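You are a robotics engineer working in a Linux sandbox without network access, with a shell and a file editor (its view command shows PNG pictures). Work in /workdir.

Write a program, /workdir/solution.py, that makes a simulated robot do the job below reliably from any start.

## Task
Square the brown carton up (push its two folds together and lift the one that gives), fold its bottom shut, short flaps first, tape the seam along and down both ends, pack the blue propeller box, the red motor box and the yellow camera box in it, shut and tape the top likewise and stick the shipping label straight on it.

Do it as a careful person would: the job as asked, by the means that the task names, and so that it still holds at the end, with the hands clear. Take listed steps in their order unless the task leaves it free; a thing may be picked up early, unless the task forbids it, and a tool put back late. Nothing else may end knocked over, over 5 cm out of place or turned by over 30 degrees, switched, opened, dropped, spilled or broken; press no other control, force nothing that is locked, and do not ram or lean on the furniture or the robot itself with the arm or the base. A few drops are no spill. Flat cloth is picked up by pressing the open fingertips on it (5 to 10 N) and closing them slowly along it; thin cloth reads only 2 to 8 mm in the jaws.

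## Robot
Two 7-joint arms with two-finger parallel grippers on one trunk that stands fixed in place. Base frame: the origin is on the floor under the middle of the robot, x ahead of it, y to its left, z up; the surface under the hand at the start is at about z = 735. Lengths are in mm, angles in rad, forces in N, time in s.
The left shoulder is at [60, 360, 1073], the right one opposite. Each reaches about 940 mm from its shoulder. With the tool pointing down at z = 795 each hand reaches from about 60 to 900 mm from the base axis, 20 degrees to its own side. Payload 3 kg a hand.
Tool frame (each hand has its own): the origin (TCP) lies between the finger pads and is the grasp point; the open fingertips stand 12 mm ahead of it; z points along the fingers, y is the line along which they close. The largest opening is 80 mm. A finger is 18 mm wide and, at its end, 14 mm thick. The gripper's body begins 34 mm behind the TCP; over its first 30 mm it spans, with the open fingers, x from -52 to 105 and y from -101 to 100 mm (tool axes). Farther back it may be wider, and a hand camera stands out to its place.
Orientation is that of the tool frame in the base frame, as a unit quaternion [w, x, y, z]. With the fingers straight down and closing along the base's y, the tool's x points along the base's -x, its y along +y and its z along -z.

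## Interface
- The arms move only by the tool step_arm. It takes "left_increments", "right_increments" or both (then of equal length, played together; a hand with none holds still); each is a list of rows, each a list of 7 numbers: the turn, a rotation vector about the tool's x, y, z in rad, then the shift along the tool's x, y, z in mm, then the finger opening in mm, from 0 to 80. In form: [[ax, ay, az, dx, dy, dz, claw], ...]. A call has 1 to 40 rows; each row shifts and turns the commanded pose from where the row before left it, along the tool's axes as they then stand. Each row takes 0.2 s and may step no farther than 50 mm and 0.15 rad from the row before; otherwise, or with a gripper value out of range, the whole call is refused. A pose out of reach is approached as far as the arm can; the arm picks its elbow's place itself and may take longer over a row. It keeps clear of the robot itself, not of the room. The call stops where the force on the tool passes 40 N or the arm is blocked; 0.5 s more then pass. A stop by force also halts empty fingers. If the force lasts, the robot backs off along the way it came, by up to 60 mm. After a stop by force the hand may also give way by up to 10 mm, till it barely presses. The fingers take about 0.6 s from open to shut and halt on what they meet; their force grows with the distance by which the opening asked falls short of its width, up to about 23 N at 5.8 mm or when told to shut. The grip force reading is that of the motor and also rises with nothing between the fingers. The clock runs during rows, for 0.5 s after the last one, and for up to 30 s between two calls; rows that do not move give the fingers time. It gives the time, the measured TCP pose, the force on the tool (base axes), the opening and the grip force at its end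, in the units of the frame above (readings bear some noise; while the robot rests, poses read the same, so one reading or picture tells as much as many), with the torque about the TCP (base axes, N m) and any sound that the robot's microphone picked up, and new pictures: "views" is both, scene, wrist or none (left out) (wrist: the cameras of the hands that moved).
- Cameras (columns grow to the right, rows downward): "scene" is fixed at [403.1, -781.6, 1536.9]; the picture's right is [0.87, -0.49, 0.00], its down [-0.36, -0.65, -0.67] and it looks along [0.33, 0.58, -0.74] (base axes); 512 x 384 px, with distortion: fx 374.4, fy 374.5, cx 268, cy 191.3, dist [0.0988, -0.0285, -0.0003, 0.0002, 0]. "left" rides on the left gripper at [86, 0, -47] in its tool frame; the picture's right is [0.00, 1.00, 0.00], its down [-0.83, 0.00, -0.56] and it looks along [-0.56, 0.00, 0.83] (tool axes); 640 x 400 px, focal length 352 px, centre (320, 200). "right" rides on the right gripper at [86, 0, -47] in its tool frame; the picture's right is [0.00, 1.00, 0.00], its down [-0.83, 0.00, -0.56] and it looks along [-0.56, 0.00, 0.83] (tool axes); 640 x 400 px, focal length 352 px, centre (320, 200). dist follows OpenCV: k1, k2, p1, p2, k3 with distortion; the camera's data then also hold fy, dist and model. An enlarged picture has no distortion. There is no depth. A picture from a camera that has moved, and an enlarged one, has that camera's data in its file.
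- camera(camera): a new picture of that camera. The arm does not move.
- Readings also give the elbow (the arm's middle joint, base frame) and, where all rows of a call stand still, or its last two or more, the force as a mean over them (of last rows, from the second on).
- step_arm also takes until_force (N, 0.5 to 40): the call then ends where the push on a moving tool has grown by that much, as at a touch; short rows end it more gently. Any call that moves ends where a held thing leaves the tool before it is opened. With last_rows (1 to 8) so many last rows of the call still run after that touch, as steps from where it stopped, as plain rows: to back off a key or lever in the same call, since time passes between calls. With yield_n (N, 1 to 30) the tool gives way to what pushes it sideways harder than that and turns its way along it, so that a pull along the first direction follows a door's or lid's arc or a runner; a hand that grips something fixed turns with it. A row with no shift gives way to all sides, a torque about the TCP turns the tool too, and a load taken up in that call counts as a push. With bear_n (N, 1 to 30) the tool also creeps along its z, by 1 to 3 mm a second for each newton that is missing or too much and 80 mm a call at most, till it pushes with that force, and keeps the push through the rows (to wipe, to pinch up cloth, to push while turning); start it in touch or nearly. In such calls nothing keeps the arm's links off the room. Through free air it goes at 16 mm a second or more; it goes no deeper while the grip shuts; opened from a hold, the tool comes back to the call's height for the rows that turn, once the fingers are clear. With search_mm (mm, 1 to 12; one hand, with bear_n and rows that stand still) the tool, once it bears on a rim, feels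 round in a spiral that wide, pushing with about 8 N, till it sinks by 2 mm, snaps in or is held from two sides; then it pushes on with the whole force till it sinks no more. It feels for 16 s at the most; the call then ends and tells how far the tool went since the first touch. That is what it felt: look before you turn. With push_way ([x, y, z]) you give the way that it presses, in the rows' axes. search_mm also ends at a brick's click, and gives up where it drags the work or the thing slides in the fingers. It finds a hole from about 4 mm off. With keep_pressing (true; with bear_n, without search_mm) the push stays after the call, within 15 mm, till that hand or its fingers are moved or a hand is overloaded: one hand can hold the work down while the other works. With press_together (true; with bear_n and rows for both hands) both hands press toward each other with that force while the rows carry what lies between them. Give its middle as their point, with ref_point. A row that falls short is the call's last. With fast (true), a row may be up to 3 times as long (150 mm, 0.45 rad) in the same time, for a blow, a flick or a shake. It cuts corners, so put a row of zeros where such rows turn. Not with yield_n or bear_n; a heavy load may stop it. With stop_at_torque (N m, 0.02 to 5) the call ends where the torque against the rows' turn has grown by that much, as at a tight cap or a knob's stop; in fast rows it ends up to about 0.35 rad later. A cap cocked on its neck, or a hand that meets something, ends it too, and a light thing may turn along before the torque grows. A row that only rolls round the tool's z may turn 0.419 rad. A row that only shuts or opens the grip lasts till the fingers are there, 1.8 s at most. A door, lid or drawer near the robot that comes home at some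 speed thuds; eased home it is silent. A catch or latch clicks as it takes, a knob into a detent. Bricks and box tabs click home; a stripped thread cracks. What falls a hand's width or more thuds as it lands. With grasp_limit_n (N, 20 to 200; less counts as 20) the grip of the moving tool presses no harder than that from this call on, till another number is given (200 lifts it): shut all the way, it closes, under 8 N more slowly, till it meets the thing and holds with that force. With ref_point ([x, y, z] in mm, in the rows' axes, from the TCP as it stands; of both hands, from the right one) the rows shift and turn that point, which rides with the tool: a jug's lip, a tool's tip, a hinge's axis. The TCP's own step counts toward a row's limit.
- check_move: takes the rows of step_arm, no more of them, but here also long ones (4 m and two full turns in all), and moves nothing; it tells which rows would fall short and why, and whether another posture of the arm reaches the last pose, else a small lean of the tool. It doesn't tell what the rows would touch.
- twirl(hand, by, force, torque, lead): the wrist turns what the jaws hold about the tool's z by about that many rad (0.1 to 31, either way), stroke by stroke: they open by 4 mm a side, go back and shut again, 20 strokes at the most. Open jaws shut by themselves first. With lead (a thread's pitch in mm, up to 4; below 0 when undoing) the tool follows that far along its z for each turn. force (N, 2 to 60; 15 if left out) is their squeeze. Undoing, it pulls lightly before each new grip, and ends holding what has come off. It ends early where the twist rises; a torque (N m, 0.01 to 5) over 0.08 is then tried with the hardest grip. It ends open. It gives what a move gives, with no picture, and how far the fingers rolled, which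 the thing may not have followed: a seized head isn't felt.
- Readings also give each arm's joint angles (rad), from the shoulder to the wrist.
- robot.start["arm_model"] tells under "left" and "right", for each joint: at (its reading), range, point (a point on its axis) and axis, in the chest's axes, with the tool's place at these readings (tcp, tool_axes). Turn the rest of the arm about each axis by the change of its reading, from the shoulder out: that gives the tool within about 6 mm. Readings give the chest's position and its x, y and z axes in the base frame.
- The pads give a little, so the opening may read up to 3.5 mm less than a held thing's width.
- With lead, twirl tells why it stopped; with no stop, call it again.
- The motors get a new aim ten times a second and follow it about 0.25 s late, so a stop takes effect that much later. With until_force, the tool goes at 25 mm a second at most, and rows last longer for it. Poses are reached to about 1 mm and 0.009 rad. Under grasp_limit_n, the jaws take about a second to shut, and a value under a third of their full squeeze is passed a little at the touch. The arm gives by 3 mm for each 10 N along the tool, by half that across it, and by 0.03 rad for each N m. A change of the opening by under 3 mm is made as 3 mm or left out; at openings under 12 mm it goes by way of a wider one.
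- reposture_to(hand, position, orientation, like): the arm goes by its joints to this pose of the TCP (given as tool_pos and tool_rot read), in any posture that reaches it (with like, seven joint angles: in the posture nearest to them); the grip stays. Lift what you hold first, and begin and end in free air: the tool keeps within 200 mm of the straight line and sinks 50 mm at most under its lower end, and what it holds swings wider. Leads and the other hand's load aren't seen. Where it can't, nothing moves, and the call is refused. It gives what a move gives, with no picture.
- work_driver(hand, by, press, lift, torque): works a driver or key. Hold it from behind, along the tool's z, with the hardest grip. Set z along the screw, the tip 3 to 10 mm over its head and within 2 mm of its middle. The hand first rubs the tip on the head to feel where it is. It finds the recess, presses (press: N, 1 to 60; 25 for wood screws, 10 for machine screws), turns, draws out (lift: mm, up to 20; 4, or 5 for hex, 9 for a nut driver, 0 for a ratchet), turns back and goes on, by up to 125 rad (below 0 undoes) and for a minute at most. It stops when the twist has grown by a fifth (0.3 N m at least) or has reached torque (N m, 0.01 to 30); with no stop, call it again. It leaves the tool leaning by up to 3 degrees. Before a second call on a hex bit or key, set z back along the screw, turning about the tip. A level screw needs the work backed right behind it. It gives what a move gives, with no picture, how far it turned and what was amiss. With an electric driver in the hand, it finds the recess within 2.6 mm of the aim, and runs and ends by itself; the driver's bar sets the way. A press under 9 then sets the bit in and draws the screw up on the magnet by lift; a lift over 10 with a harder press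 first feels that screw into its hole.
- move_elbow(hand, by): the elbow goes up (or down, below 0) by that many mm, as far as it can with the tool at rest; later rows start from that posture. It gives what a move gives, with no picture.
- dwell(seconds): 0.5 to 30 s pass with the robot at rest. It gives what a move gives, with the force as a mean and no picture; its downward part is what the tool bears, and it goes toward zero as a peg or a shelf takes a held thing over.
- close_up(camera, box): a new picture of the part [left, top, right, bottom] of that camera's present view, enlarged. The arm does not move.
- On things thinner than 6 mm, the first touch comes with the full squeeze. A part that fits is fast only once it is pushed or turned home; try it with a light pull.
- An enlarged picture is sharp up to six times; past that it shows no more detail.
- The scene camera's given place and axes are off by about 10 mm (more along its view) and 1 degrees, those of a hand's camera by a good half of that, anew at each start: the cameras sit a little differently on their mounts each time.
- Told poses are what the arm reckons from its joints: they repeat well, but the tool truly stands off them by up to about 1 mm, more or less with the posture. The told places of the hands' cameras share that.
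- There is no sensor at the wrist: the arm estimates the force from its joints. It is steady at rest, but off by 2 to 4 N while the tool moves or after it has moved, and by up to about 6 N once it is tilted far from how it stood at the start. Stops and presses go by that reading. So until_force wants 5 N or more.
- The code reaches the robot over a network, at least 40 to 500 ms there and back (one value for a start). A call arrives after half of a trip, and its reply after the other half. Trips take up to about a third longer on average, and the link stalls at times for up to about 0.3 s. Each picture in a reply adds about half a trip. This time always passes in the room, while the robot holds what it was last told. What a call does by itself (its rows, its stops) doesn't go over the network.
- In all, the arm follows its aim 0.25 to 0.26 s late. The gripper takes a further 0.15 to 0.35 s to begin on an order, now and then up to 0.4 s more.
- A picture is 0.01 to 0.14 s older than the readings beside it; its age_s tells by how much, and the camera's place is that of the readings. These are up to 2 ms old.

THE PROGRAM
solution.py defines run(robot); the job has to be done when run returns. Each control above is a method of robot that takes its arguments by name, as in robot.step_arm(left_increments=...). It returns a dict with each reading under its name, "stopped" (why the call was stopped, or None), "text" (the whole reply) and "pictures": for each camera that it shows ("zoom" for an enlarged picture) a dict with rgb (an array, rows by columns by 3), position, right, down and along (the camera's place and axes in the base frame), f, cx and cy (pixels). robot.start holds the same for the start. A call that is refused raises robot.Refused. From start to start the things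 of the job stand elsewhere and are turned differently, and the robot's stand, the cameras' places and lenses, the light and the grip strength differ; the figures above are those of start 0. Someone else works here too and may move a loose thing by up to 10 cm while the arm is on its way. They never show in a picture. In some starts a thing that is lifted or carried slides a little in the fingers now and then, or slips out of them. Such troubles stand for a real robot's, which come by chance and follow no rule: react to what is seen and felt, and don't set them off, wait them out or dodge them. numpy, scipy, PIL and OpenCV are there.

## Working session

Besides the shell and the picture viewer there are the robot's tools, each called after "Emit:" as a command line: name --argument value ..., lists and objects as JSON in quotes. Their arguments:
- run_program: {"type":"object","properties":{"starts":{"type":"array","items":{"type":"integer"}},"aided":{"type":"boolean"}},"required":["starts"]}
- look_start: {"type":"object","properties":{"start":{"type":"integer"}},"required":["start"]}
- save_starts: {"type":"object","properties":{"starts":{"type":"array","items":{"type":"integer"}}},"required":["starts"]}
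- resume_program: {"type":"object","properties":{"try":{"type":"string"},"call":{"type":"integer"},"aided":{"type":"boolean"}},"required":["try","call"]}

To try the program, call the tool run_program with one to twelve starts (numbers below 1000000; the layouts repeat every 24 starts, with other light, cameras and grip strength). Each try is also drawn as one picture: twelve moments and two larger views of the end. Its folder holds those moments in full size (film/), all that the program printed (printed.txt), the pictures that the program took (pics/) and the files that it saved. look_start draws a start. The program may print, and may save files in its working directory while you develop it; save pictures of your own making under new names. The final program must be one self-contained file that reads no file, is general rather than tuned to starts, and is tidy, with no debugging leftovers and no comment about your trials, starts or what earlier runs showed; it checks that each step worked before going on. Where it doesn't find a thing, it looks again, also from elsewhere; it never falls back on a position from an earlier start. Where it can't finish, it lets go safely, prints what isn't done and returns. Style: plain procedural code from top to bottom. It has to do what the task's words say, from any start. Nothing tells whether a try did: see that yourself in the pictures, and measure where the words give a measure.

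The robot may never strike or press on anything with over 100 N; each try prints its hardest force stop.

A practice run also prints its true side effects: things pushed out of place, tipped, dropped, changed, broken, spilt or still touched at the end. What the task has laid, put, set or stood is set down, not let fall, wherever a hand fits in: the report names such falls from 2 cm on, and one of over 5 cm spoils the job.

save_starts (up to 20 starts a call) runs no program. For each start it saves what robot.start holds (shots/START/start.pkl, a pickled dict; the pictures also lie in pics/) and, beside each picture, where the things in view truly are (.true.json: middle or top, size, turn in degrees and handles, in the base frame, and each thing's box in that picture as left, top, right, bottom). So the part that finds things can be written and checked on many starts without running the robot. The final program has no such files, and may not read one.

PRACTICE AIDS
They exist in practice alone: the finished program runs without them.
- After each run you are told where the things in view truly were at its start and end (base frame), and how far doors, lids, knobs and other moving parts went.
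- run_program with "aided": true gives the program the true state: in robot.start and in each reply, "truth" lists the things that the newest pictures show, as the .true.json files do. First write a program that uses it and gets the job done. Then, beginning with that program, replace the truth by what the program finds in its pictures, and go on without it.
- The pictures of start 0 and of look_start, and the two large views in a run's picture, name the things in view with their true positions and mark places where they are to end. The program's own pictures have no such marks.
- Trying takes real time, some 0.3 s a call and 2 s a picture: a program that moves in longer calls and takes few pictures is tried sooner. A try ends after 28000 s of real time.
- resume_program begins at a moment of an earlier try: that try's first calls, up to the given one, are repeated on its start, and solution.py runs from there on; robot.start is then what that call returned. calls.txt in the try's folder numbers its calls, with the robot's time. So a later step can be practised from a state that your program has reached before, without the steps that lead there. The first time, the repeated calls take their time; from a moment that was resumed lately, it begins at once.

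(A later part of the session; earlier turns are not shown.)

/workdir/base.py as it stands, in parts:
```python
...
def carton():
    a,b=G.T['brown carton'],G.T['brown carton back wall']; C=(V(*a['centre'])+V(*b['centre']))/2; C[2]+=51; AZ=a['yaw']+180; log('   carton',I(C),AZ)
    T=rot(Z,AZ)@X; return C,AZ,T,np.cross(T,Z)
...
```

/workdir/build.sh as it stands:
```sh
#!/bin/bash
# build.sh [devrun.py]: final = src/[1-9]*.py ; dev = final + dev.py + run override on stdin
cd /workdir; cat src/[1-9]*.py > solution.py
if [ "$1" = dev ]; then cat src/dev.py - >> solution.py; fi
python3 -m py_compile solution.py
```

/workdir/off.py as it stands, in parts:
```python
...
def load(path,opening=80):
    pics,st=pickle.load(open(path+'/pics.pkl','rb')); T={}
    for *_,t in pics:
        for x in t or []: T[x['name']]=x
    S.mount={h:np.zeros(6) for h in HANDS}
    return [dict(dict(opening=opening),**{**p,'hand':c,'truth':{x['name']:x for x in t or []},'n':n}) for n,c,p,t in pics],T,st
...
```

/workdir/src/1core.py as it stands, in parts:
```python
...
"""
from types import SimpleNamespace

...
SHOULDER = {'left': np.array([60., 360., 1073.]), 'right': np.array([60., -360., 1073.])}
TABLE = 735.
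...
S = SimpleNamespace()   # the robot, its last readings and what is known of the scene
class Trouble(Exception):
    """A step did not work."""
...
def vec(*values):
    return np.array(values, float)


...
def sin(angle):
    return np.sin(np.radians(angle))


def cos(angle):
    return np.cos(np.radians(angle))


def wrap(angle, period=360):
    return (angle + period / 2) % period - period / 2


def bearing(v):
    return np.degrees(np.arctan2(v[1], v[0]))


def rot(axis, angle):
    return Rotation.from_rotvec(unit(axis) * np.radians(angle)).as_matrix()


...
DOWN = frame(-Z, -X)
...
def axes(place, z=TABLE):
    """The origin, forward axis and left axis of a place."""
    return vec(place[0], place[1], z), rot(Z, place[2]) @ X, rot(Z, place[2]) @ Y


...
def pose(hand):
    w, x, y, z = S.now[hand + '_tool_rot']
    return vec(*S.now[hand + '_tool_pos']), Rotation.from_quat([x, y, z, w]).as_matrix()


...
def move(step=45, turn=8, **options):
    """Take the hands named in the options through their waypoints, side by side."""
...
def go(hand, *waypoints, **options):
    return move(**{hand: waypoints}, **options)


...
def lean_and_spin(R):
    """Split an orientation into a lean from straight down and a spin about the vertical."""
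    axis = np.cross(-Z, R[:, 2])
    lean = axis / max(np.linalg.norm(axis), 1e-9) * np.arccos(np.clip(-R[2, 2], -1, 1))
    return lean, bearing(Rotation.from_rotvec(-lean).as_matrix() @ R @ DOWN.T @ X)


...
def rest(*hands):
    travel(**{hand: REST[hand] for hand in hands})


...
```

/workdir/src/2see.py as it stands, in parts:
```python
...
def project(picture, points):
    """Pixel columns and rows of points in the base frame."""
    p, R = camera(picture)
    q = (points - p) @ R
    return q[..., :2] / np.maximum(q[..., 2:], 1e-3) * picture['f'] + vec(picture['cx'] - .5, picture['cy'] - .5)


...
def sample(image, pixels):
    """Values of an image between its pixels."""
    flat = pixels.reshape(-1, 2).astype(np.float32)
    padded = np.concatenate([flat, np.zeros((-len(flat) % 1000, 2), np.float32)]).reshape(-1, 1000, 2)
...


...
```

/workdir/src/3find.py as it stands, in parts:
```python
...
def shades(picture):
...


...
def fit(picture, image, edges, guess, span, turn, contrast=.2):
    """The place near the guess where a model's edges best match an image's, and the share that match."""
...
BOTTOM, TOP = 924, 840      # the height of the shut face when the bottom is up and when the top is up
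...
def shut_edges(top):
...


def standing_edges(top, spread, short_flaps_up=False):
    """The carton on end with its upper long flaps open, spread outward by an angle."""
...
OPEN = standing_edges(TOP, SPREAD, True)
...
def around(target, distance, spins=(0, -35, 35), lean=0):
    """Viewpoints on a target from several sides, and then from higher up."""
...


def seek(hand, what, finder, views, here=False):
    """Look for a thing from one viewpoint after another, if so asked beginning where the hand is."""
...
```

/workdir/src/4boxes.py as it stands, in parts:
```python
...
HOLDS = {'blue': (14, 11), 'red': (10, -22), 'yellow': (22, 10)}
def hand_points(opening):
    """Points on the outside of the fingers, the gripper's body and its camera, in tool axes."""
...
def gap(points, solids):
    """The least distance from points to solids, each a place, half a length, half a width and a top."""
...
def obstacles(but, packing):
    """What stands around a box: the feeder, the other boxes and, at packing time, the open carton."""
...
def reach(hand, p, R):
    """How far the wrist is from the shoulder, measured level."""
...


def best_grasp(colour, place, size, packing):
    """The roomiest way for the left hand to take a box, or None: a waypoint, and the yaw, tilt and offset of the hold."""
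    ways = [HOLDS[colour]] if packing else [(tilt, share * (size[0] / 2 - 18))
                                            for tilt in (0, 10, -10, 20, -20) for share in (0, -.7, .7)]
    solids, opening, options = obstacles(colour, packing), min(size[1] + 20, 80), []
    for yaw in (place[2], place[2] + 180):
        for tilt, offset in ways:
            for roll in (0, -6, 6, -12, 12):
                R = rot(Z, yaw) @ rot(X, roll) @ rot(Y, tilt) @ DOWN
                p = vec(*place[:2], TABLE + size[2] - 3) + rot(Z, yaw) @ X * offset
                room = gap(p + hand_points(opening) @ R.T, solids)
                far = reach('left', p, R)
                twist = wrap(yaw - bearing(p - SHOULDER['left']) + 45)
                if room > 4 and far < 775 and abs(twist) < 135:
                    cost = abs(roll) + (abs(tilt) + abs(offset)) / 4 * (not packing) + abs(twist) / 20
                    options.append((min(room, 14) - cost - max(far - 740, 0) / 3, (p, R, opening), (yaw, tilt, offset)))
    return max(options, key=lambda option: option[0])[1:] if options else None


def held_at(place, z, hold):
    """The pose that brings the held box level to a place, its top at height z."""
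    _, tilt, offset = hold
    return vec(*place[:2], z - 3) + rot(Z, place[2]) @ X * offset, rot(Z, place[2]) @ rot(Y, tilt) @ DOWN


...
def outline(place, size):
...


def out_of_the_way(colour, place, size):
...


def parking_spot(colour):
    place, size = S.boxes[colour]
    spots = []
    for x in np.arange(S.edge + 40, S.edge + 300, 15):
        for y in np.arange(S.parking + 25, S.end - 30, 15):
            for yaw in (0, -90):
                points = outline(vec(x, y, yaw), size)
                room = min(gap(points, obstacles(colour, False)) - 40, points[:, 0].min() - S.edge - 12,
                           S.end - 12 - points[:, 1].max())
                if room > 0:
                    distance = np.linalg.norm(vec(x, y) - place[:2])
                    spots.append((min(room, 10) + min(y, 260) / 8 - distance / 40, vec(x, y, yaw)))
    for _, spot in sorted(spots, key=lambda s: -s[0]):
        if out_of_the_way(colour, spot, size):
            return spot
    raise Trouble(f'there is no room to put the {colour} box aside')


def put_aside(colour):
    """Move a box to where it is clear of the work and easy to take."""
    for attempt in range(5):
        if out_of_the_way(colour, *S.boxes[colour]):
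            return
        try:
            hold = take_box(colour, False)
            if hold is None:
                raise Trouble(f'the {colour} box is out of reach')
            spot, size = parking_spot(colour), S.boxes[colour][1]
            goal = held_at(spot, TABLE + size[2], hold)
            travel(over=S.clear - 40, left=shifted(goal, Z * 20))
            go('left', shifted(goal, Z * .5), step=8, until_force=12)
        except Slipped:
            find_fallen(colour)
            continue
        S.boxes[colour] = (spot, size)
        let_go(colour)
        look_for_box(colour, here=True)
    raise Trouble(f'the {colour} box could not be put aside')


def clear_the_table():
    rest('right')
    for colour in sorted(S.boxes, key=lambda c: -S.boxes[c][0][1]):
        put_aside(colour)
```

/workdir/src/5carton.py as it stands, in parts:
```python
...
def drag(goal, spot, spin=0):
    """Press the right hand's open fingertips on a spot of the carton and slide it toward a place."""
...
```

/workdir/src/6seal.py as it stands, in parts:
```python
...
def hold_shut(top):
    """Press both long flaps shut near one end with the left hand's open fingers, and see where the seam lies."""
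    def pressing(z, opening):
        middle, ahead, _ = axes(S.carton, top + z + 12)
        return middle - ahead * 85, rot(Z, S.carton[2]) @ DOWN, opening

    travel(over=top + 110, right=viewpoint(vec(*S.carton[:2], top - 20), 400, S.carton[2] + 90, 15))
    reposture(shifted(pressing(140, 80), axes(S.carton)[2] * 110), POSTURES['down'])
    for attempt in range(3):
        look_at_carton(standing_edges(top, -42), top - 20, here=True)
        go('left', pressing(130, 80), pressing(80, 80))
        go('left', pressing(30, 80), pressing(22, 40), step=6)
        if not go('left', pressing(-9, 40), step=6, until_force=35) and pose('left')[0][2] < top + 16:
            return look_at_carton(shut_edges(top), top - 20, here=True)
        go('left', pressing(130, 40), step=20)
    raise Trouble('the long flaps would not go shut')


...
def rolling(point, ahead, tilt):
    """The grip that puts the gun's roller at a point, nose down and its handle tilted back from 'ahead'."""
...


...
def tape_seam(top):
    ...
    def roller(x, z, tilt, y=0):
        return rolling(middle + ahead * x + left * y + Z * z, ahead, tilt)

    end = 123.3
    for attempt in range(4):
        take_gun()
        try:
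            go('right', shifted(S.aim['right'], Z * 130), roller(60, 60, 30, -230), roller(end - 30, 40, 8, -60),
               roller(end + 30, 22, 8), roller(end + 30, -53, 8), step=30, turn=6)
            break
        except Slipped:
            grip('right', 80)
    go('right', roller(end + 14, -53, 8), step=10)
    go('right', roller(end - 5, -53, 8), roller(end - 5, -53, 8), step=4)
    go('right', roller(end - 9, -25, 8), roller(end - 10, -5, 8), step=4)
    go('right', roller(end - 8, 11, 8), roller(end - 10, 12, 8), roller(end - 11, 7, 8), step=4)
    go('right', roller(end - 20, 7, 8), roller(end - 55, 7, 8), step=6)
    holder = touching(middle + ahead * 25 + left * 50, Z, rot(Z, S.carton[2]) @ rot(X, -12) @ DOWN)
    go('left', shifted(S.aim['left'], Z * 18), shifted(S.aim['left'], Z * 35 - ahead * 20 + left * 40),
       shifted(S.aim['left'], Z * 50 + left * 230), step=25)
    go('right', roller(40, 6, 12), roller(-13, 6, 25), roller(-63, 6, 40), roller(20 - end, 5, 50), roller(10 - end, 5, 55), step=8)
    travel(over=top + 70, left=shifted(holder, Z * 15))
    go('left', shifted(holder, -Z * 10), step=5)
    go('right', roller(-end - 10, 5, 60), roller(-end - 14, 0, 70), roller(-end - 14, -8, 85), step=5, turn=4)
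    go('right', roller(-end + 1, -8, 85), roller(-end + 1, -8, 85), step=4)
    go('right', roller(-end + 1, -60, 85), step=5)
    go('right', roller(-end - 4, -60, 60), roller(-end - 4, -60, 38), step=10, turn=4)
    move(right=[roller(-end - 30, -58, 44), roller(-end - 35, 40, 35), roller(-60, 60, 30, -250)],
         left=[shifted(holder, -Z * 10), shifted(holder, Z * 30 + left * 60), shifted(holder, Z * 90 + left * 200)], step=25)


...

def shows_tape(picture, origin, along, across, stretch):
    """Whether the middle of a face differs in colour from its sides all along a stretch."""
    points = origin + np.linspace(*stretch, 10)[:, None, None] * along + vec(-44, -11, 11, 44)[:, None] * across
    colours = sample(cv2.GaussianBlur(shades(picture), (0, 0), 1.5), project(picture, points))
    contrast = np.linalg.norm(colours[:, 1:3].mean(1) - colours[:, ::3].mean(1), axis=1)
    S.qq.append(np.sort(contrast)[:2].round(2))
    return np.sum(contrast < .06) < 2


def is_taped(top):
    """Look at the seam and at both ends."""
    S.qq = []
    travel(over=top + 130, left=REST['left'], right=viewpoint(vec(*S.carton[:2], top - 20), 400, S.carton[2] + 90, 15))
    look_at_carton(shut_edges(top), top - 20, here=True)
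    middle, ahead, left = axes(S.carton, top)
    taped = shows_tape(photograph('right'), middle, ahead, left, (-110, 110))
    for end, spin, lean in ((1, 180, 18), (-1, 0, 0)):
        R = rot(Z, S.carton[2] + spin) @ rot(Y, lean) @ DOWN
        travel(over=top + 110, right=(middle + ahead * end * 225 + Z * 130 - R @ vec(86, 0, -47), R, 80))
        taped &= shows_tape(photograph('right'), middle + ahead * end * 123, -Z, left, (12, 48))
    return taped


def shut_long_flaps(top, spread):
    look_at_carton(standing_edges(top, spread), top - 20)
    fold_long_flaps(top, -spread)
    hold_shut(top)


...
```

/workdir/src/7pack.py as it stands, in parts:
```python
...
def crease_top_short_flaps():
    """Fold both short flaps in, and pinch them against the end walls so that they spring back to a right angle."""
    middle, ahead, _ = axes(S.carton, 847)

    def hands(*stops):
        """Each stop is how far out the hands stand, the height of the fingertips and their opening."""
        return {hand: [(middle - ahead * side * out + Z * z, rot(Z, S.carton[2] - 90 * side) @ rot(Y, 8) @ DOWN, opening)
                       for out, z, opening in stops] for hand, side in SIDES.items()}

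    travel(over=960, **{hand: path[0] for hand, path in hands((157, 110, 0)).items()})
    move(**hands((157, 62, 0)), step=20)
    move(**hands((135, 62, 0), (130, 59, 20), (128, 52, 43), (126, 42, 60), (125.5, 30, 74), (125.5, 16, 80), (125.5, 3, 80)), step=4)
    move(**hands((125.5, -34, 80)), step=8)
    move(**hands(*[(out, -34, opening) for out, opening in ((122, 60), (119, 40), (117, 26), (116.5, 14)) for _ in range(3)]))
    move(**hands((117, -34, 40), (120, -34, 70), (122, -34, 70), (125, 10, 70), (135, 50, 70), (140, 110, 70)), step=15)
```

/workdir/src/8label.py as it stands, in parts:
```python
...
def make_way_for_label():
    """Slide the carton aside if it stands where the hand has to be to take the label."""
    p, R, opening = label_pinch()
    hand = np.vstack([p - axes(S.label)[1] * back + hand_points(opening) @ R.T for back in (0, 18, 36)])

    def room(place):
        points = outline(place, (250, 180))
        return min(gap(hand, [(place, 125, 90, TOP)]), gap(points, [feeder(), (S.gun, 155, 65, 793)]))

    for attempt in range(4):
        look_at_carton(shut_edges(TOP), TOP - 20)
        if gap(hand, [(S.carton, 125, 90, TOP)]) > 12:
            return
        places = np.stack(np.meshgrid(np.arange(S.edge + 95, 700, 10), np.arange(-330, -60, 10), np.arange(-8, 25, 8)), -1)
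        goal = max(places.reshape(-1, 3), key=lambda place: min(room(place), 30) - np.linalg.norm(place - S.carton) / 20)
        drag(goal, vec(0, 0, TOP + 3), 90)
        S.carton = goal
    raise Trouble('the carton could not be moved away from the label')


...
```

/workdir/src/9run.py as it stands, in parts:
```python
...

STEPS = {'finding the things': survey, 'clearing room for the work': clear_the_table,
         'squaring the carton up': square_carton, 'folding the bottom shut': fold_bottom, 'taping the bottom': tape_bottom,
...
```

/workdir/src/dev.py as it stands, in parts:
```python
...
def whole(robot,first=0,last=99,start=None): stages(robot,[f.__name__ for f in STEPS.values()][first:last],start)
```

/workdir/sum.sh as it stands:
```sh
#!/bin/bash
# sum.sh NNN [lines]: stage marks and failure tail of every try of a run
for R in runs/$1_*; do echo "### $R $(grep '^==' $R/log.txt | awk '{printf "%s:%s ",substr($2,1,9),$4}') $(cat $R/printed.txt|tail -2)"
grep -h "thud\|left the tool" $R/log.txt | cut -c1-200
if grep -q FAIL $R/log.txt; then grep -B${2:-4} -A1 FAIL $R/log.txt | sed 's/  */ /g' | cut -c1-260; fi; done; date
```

View /workdir/v/a.png

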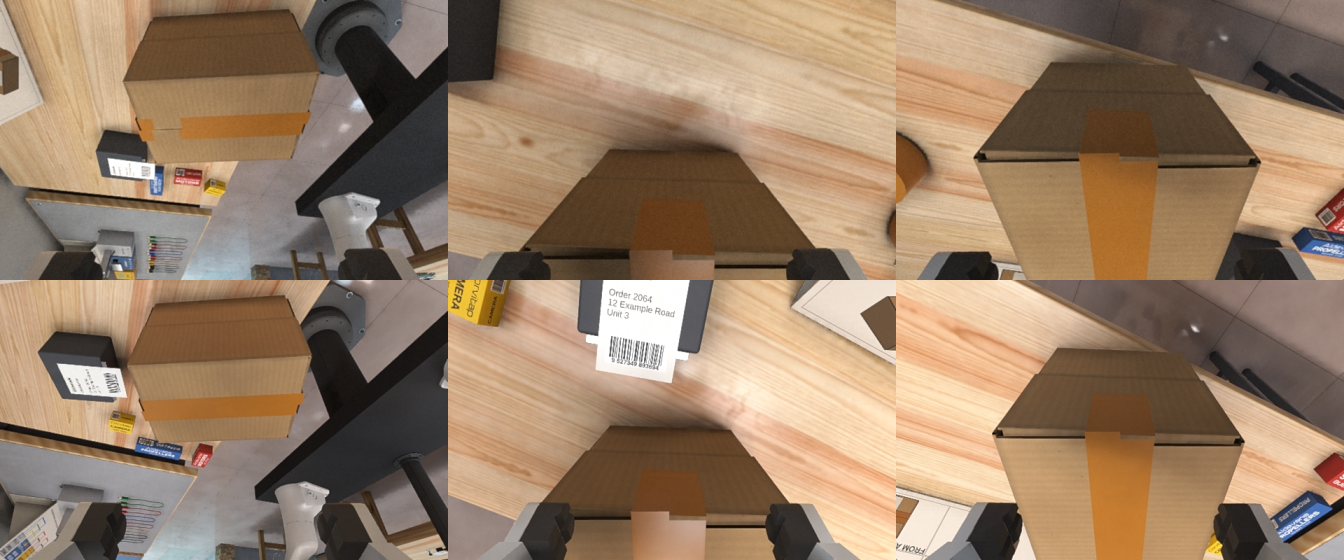

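```bash
cd /workdir && python3 - <<'E'
def sub(f,*pairs):
    s=open(f).read()
    for a,b in pairs:
        assert s.count(a)==1,(f,a,s.count(a)); s=s.replace(a,b)
    open(f,'w').write(s)
open('sub.py','w').write('''def sub(f,*pairs):
    f='/workdir/src/'+f; s=open(f).read()
    for a,b in pairs:
        assert s.count(a)==1,(f,a,s.count(a)); s=s.replace(a,b)
    open(f,'w').write(s)
def redef(f,name,new):
    import re
    f='/workdir/src/'+f; s=open(f).read()
    m=re.search(r'^def %s\\(.*?(?=^\\S|\\Z)'%name,s.replace('\\n)','\\n '),re.S|re.M); assert m,name
    tail=m.group(0)[len(m.group(0).rstrip('\\n')):]
    open(f,'w').write(s[:m.start()]+new.strip('\\n')+(tail if new.strip() else '')+s[m.end():])
''')
exec(open('sub.py').read())
redef('4boxes.py','best_grasp','''
def comfort(p, R, opening, solids):
    """How well the left hand fits among solids and reaches a pose; None if it does not."""
    room, far = gap(p + hand_points(opening) @ R.T, solids), reach('left', p, R)
    twist = wrap(lean_and_spin(R)[1] - bearing(p - SHOULDER['left']) + 45)
    if room > 4 and far < 775 and abs(twist) < 135:
        return min(room, 14) - abs(twist) / 20 - max(far - 740, 0) / 3


def best_grasp(colour, place, size, packing):
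    """The roomiest way for the left hand to take a box, or None: a waypoint, and the tilt and offset of the hold."""
    ways = [HOLDS[colour]] if packing else [(tilt, share * (size[0] / 2 - 18))
                                            for tilt in (0, 10, -10, 20, -20) for share in (0, -.7, .7)]
    solids, opening, options = obstacles(colour, packing), min(size[1] + 20, 80), []
    for yaw in (place[2], place[2] + 180):
        for tilt, offset in ways:
            for roll in (0, -6, 6, -12, 12):
                R = rot(Z, yaw) @ rot(X, roll) @ rot(Y, tilt) @ DOWN
                p = vec(*place[:2], TABLE + size[2] - 3) + rot(Z, yaw) @ X * offset
                score = comfort(p, R, opening, solids)
                if score is not None:
                    cost = abs(roll) + (abs(tilt) + abs(offset)) / 4 * (not packing)
                    options.append((score - cost, (p, R, opening), (tilt, offset)))
    return max(options, key=lambda option: option[0])[1:] if options else None
''')
sub('4boxes.py',("    _, tilt, offset = hold\n","    tilt, offset = hold\n"))
redef('4boxes.py','parking_spot','''
def parking_spot(colour, hold):
    """A free place for the held box, from where it can be taken for packing."""
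    place, size = S.boxes[colour]
    solids, spots = obstacles(colour, False), []
    for x in np.arange(S.edge + 40, S.edge + 300, 15):
        for y in np.arange(S.parking + 25, S.end - 30, 15):
            for yaw in (0, -90, 90, 180):
                spot = vec(x, y, yaw)
                points = outline(spot, size)
                room = min(gap(points, solids) - 30, points[:, 0].min() - S.edge - 12, S.end - 12 - points[:, 1].max())
                score = comfort(*held_at(spot, TABLE + size[2], hold), size[1] + 14, solids) if room > 0 else None
                if score is not None:
                    distance = np.linalg.norm(vec(x, y) - place[:2])
                    spots.append((min(room, 20) + score / 2 + min(y, 260) / 8 - distance / 40, spot))
    for _, spot in sorted(spots, key=lambda s: -s[0]):
        if out_of_the_way(colour, spot, size):
            return spot
    raise Trouble(f'there is no room to put the {colour} box aside')
''')
sub('4boxes.py',("parking_spot(colour), S.boxes","parking_spot(colour, hold), S.boxes"))
redef('4boxes.py','clear_the_table','''
def clear_the_table():
    """Put the boxes aside, from the left on; one that is hemmed in waits for its neighbours to go."""
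    rest('right')
    for _ in range(6):
        in_the_way = [colour for colour, box in S.boxes.items() if not out_of_the_way(colour, *box)]
        if in_the_way:
            put_aside(max(in_the_way, key=lambda c: (best_grasp(c, *S.boxes[c], False) is not None, S.boxes[c][0][1])))
''')
sub('7pack.py',("""    move(**hands(*[(out, -34, opening) for out, opening in ((122, 60), (119, 40), (117, 26), (116.5, 14)) for _ in range(3)]))
""","""    for out, opening in ((122, 60), (119, 40), (117, 26), (116.5, 14)):
        with suppress(Slipped):
            move(**hands(*[(out, -34, opening)] * 3))
"""))
sub('1core.py',("from types import","from contextlib import suppress\nfrom types import"))
sub('8label.py',("        drag(goal, vec(0, 0, TOP + 3), 90)","        rest('left')\n        drag(goal, vec(0, 0, TOP + 3), 90)"))
sub('6seal.py',("""        return rolling(middle + ahead * x + left * y + Z * z, ahead, tilt)

    end = 123.3
""","""        nose = ahead * sin(tilt) - Z * cos(tilt)
        return rolling(middle + ahead * x + left * y + Z * z + nose * deeper, ahead, tilt)

    end, deeper = 123.3, 0
    far, near = (-53, -60) if top == BOTTOM else (-48, -49)     # how far down the ends the roller goes
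"""),("roller(end + 30, -53, 8)","roller(end + 30, far, 8)"),("roller(end + 14, -53, 8)","roller(end + 14, far, 8)"),
("roller(end - 5, -53, 8), roller(end - 5, -53, 8)","roller(end - 5, far, 8), roller(end - 5, far, 8)"),
("""    go('right', roller(end - 20, 7, 8), roller""","""    for _ in range(2):      # the arm gives by 6.5 mm when the roller presses as it should
        deeper += 6.5 - (pose('right')[0] - S.aim['right'][0])[2]
        go('right', roller(end - 11, 7, 8), step=4)
    go('right', roller(end - 20, 7, 8), roller"""),
("roller(-end + 1, -60, 85)","roller(-end + 1, near, 85)"),("roller(-end - 4, -60, 60), roller(-end - 4, -60, 38)","roller(-end - 4, near, 60), roller(-end - 4, near, 38)"),
("roller(-end - 30, -58, 44)","roller(-end - 30, near, 44)"),
("look_at_carton(standing_edges(top, -42), top - 20, here=True)","look_at_carton(top - 20, standing_edges(top, -42), shut_edges(top), here=True)"),
("return look_at_carton(shut_edges(top), top - 20, here=True)","return look_at_carton(top - 20, shut_edges(top), here=True)"),
("    look_at_carton(shut_edges(top), top - 20, here=True)","    look_at_carton(top - 20, shut_edges(top), here=True)"),
("look_at_carton(standing_edges(top, spread), top - 20)","look_at_carton(top - 20, standing_edges(top, spread))"))
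redef('5carton.py','look_at_carton','''
def look_at_carton(z, *models, here=False):
    """Find the standing carton with the right hand's camera; it looks like one of the models."""
    def finder(picture):
        place, share = max((fit(picture, shades(picture), edges, S.carton, 110, 25) for edges in models), key=lambda f: f[1])
        S.q = share
        return place if share > .45 else None

    S.carton = seek('right', 'the carton', finder, around(vec(*S.carton[:2], z), 400, S.carton[2] + vec(90, 60, 0), 15), here)
''')
import re
for f in('7pack.py','8label.py','9run.py'):
    s=open('src/'+f).read()
    s=re.sub(r'look_at_carton\((OPEN|shut_edges\(TOP\)|standing_edges\([^)]*\)), (TOP(?: - 20)?)',r'look_at_carton(\2, \1',s); open('src/'+f,'w').write(s)
E
grep -n "look_at_carton" src/[5-9]*.py | cut -c1-150; cat > t.py <<'E'
exec(open('off.py').read())
for run,rng,top in(('082_start8',(106,118),BOTTOM),('082_start12',(143,153),BOTTOM),('082_start12',(312,323),TOP),('080_start19',(348,357),TOP)):
    P,T,st=load('runs/'+run); S.mount=st['mount']
    sel=[p for p in P if rng[0]<p['n']<rng[1] and p['hand']=='right'][-3:]
    C=fit(sel[0],shades(sel[0]),shut_edges(top),st['standing'],60,15)[0]; m,a,l=axes(C,top)
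    for p,o,al,r in((sel[0],m,a,(-112,112)),(sel[1],m+a*123,-Z,(10,56)),(sel[2],m-a*123,-Z,(10,56))):
        pts=o+np.arange(r[0],r[1]+1,8)[:,None,None]*al+vec(-40,-11,11,40)[:,None]*l
        c=sample(cv2.GaussianBlur(shades(p),(0,0),1.2),project(p,pts)); d=c[:,1:3].mean(1)-c[:,::3].mean(1)
        print(run,(np.linalg.norm(d,axis=1)*100).astype(int),((d[:,0]-d[:,2])*100).astype(int) if len(d)<10 else '')
E
python3 t.py
```

```text
src/5carton.py:151:def look_at_carton(z, *models, here=False):
src/6seal.py:44:        look_at_carton(top - 20, standing_edges(top, -42), shut_edges(top), here=True)
src/6seal.py:48:            return look_at_carton(top - 20, shut_edges(top), here=True)
src/6seal.py:176:    look_at_carton(top - 20, shut_edges(top), here=True)
src/6seal.py:187:    look_at_carton(top - 20, standing_edges(top, spread))
src/7pack.py:100:                look_at_carton(TOP, OPEN)
src/8label.py:25:        look_at_carton(TOP - 20, shut_edges(TOP))
src/8label.py:71:    look_at_carton(TOP - 20, shut_edges(TOP), here=True)
src/9run.py:23:    look_at_carton(TOP, standing_edges(TOP, 0, True))
src/9run.py:25:    look_at_carton(TOP, standing_edges(TOP, 0, True))
src/9run.py:30:    look_at_carton(TOP, OPEN)
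src/9run.py:33:    look_at_carton(TOP, standing_edges(TOP, SPREAD))
082_start8 [59 59 58 60 58 54 57 54 55 52 53 53 56 52 51 50 49 46 44 45 42 38 11  0  0  0  1 25 51] 
082_start8 [20 22 22 23 22 22] [28 30 29 30 29 29]
082_start8 [27 27 26 27 24 23] [33 30 32 31 30 29]
082_start12 [65 65 65 64 63 63 61 60 58 55 53 54 52 52 51 52 52 51 50 49 48 47 44 44 41 41 40 40 42] 
082_start12 [19 17 20 21 22 24] [28 24 26 28 30 31]
082_start12 [25 25 23 24 22 20] [33 31 29 29 28 26]
082_start12 [65 67 66 64 63 63 62 60 60 59 59 57 55 54 56 53 55 55 53 54 53 53 50 49 49 47 48 47 48] 
082_start12 [29 28 27 25 26 23] [38 34 33 30 29 27]
082_start12 [32 33 31 30 29 29] [41 40 38 37 35 35]
080_start19 [64 65 68 64 64 67 65 64 60 62 61 61 60 60 61 60 58 59 56 56 56 55 54 52 50 51 48 49 50] 
080_start19 [33 31 35 33 36 35] [43 38 42 40 42 42]
080_start19 [35 35 34 28 29 31] [39 37 37 33 34 36]
```

```bash
cd /workdir && for s in 0 8 12 15; do stat -c '%n %w %y' runs/082_start$s/solution.py runs/082_start$s/mark_survey.pkl runs/082_start$s/log.txt | awk '{print $1,$3,$6}' | cut -c1-80; done; nproc; python3 - <<'E'
from sub import *
redef('6seal.py','shows_tape','''
def shows_tape(picture, origin, along, across, stretch):
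    """Whether the middle of a face differs in colour from its sides all along a stretch."""
    points = origin + np.arange(*stretch, 6)[:, None, None] * along + vec(-40, -11, 11, 40)[:, None] * across
    colours = sample(cv2.GaussianBlur(shades(picture), (0, 0), 1.2), project(picture, points))
    contrast = np.linalg.norm(colours[:, 1:3].mean(1) - colours[:, ::3].mean(1), axis=1)
    S.qq.append(np.sort(contrast)[:2].round(2))
    return np.sum(contrast < .07) < 2
''')
sub('6seal.py',("(-110, 110)","(-114, 115)"),("(12, 48)","(9, 52)"))
E
```

```text
runs/082_start0/solution.py 17:40:33.782946309 17:40:33.786650401
runs/082_start0/mark_survey.pkl 17:41:11.737615584 17:41:11.737925256
runs/082_start0/log.txt 17:40:36.509129190 17:41:37.684803314
runs/082_start8/solution.py 17:40:32.986946345 17:40:32.990783518
runs/082_start8/mark_survey.pkl 17:41:08.245765996 17:41:08.246111899
runs/082_start8/log.txt 17:40:36.134946204 17:51:04.700274994
runs/082_start12/solution.py 17:40:33.406946326 17:40:33.409968469
runs/082_start12/mark_survey.pkl 17:41:12.728972633 17:41:12.729324346
runs/082_start12/log.txt 17:40:36.412083144 18:00:40.182101813
runs/082_start15/solution.py 17:40:33.614946317 17:40:33.618420415
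runs/082_start15/mark_survey.pkl 17:41:15.023463524 17:41:15.023699378
runs/082_start15/log.txt 17:40:36.222946200 17:42:00.428050697
2
```

```bash
cd /workdir
./build.sh dev <<'E'
def run(robot): whole(robot)
E
```

```text
(no output)
```

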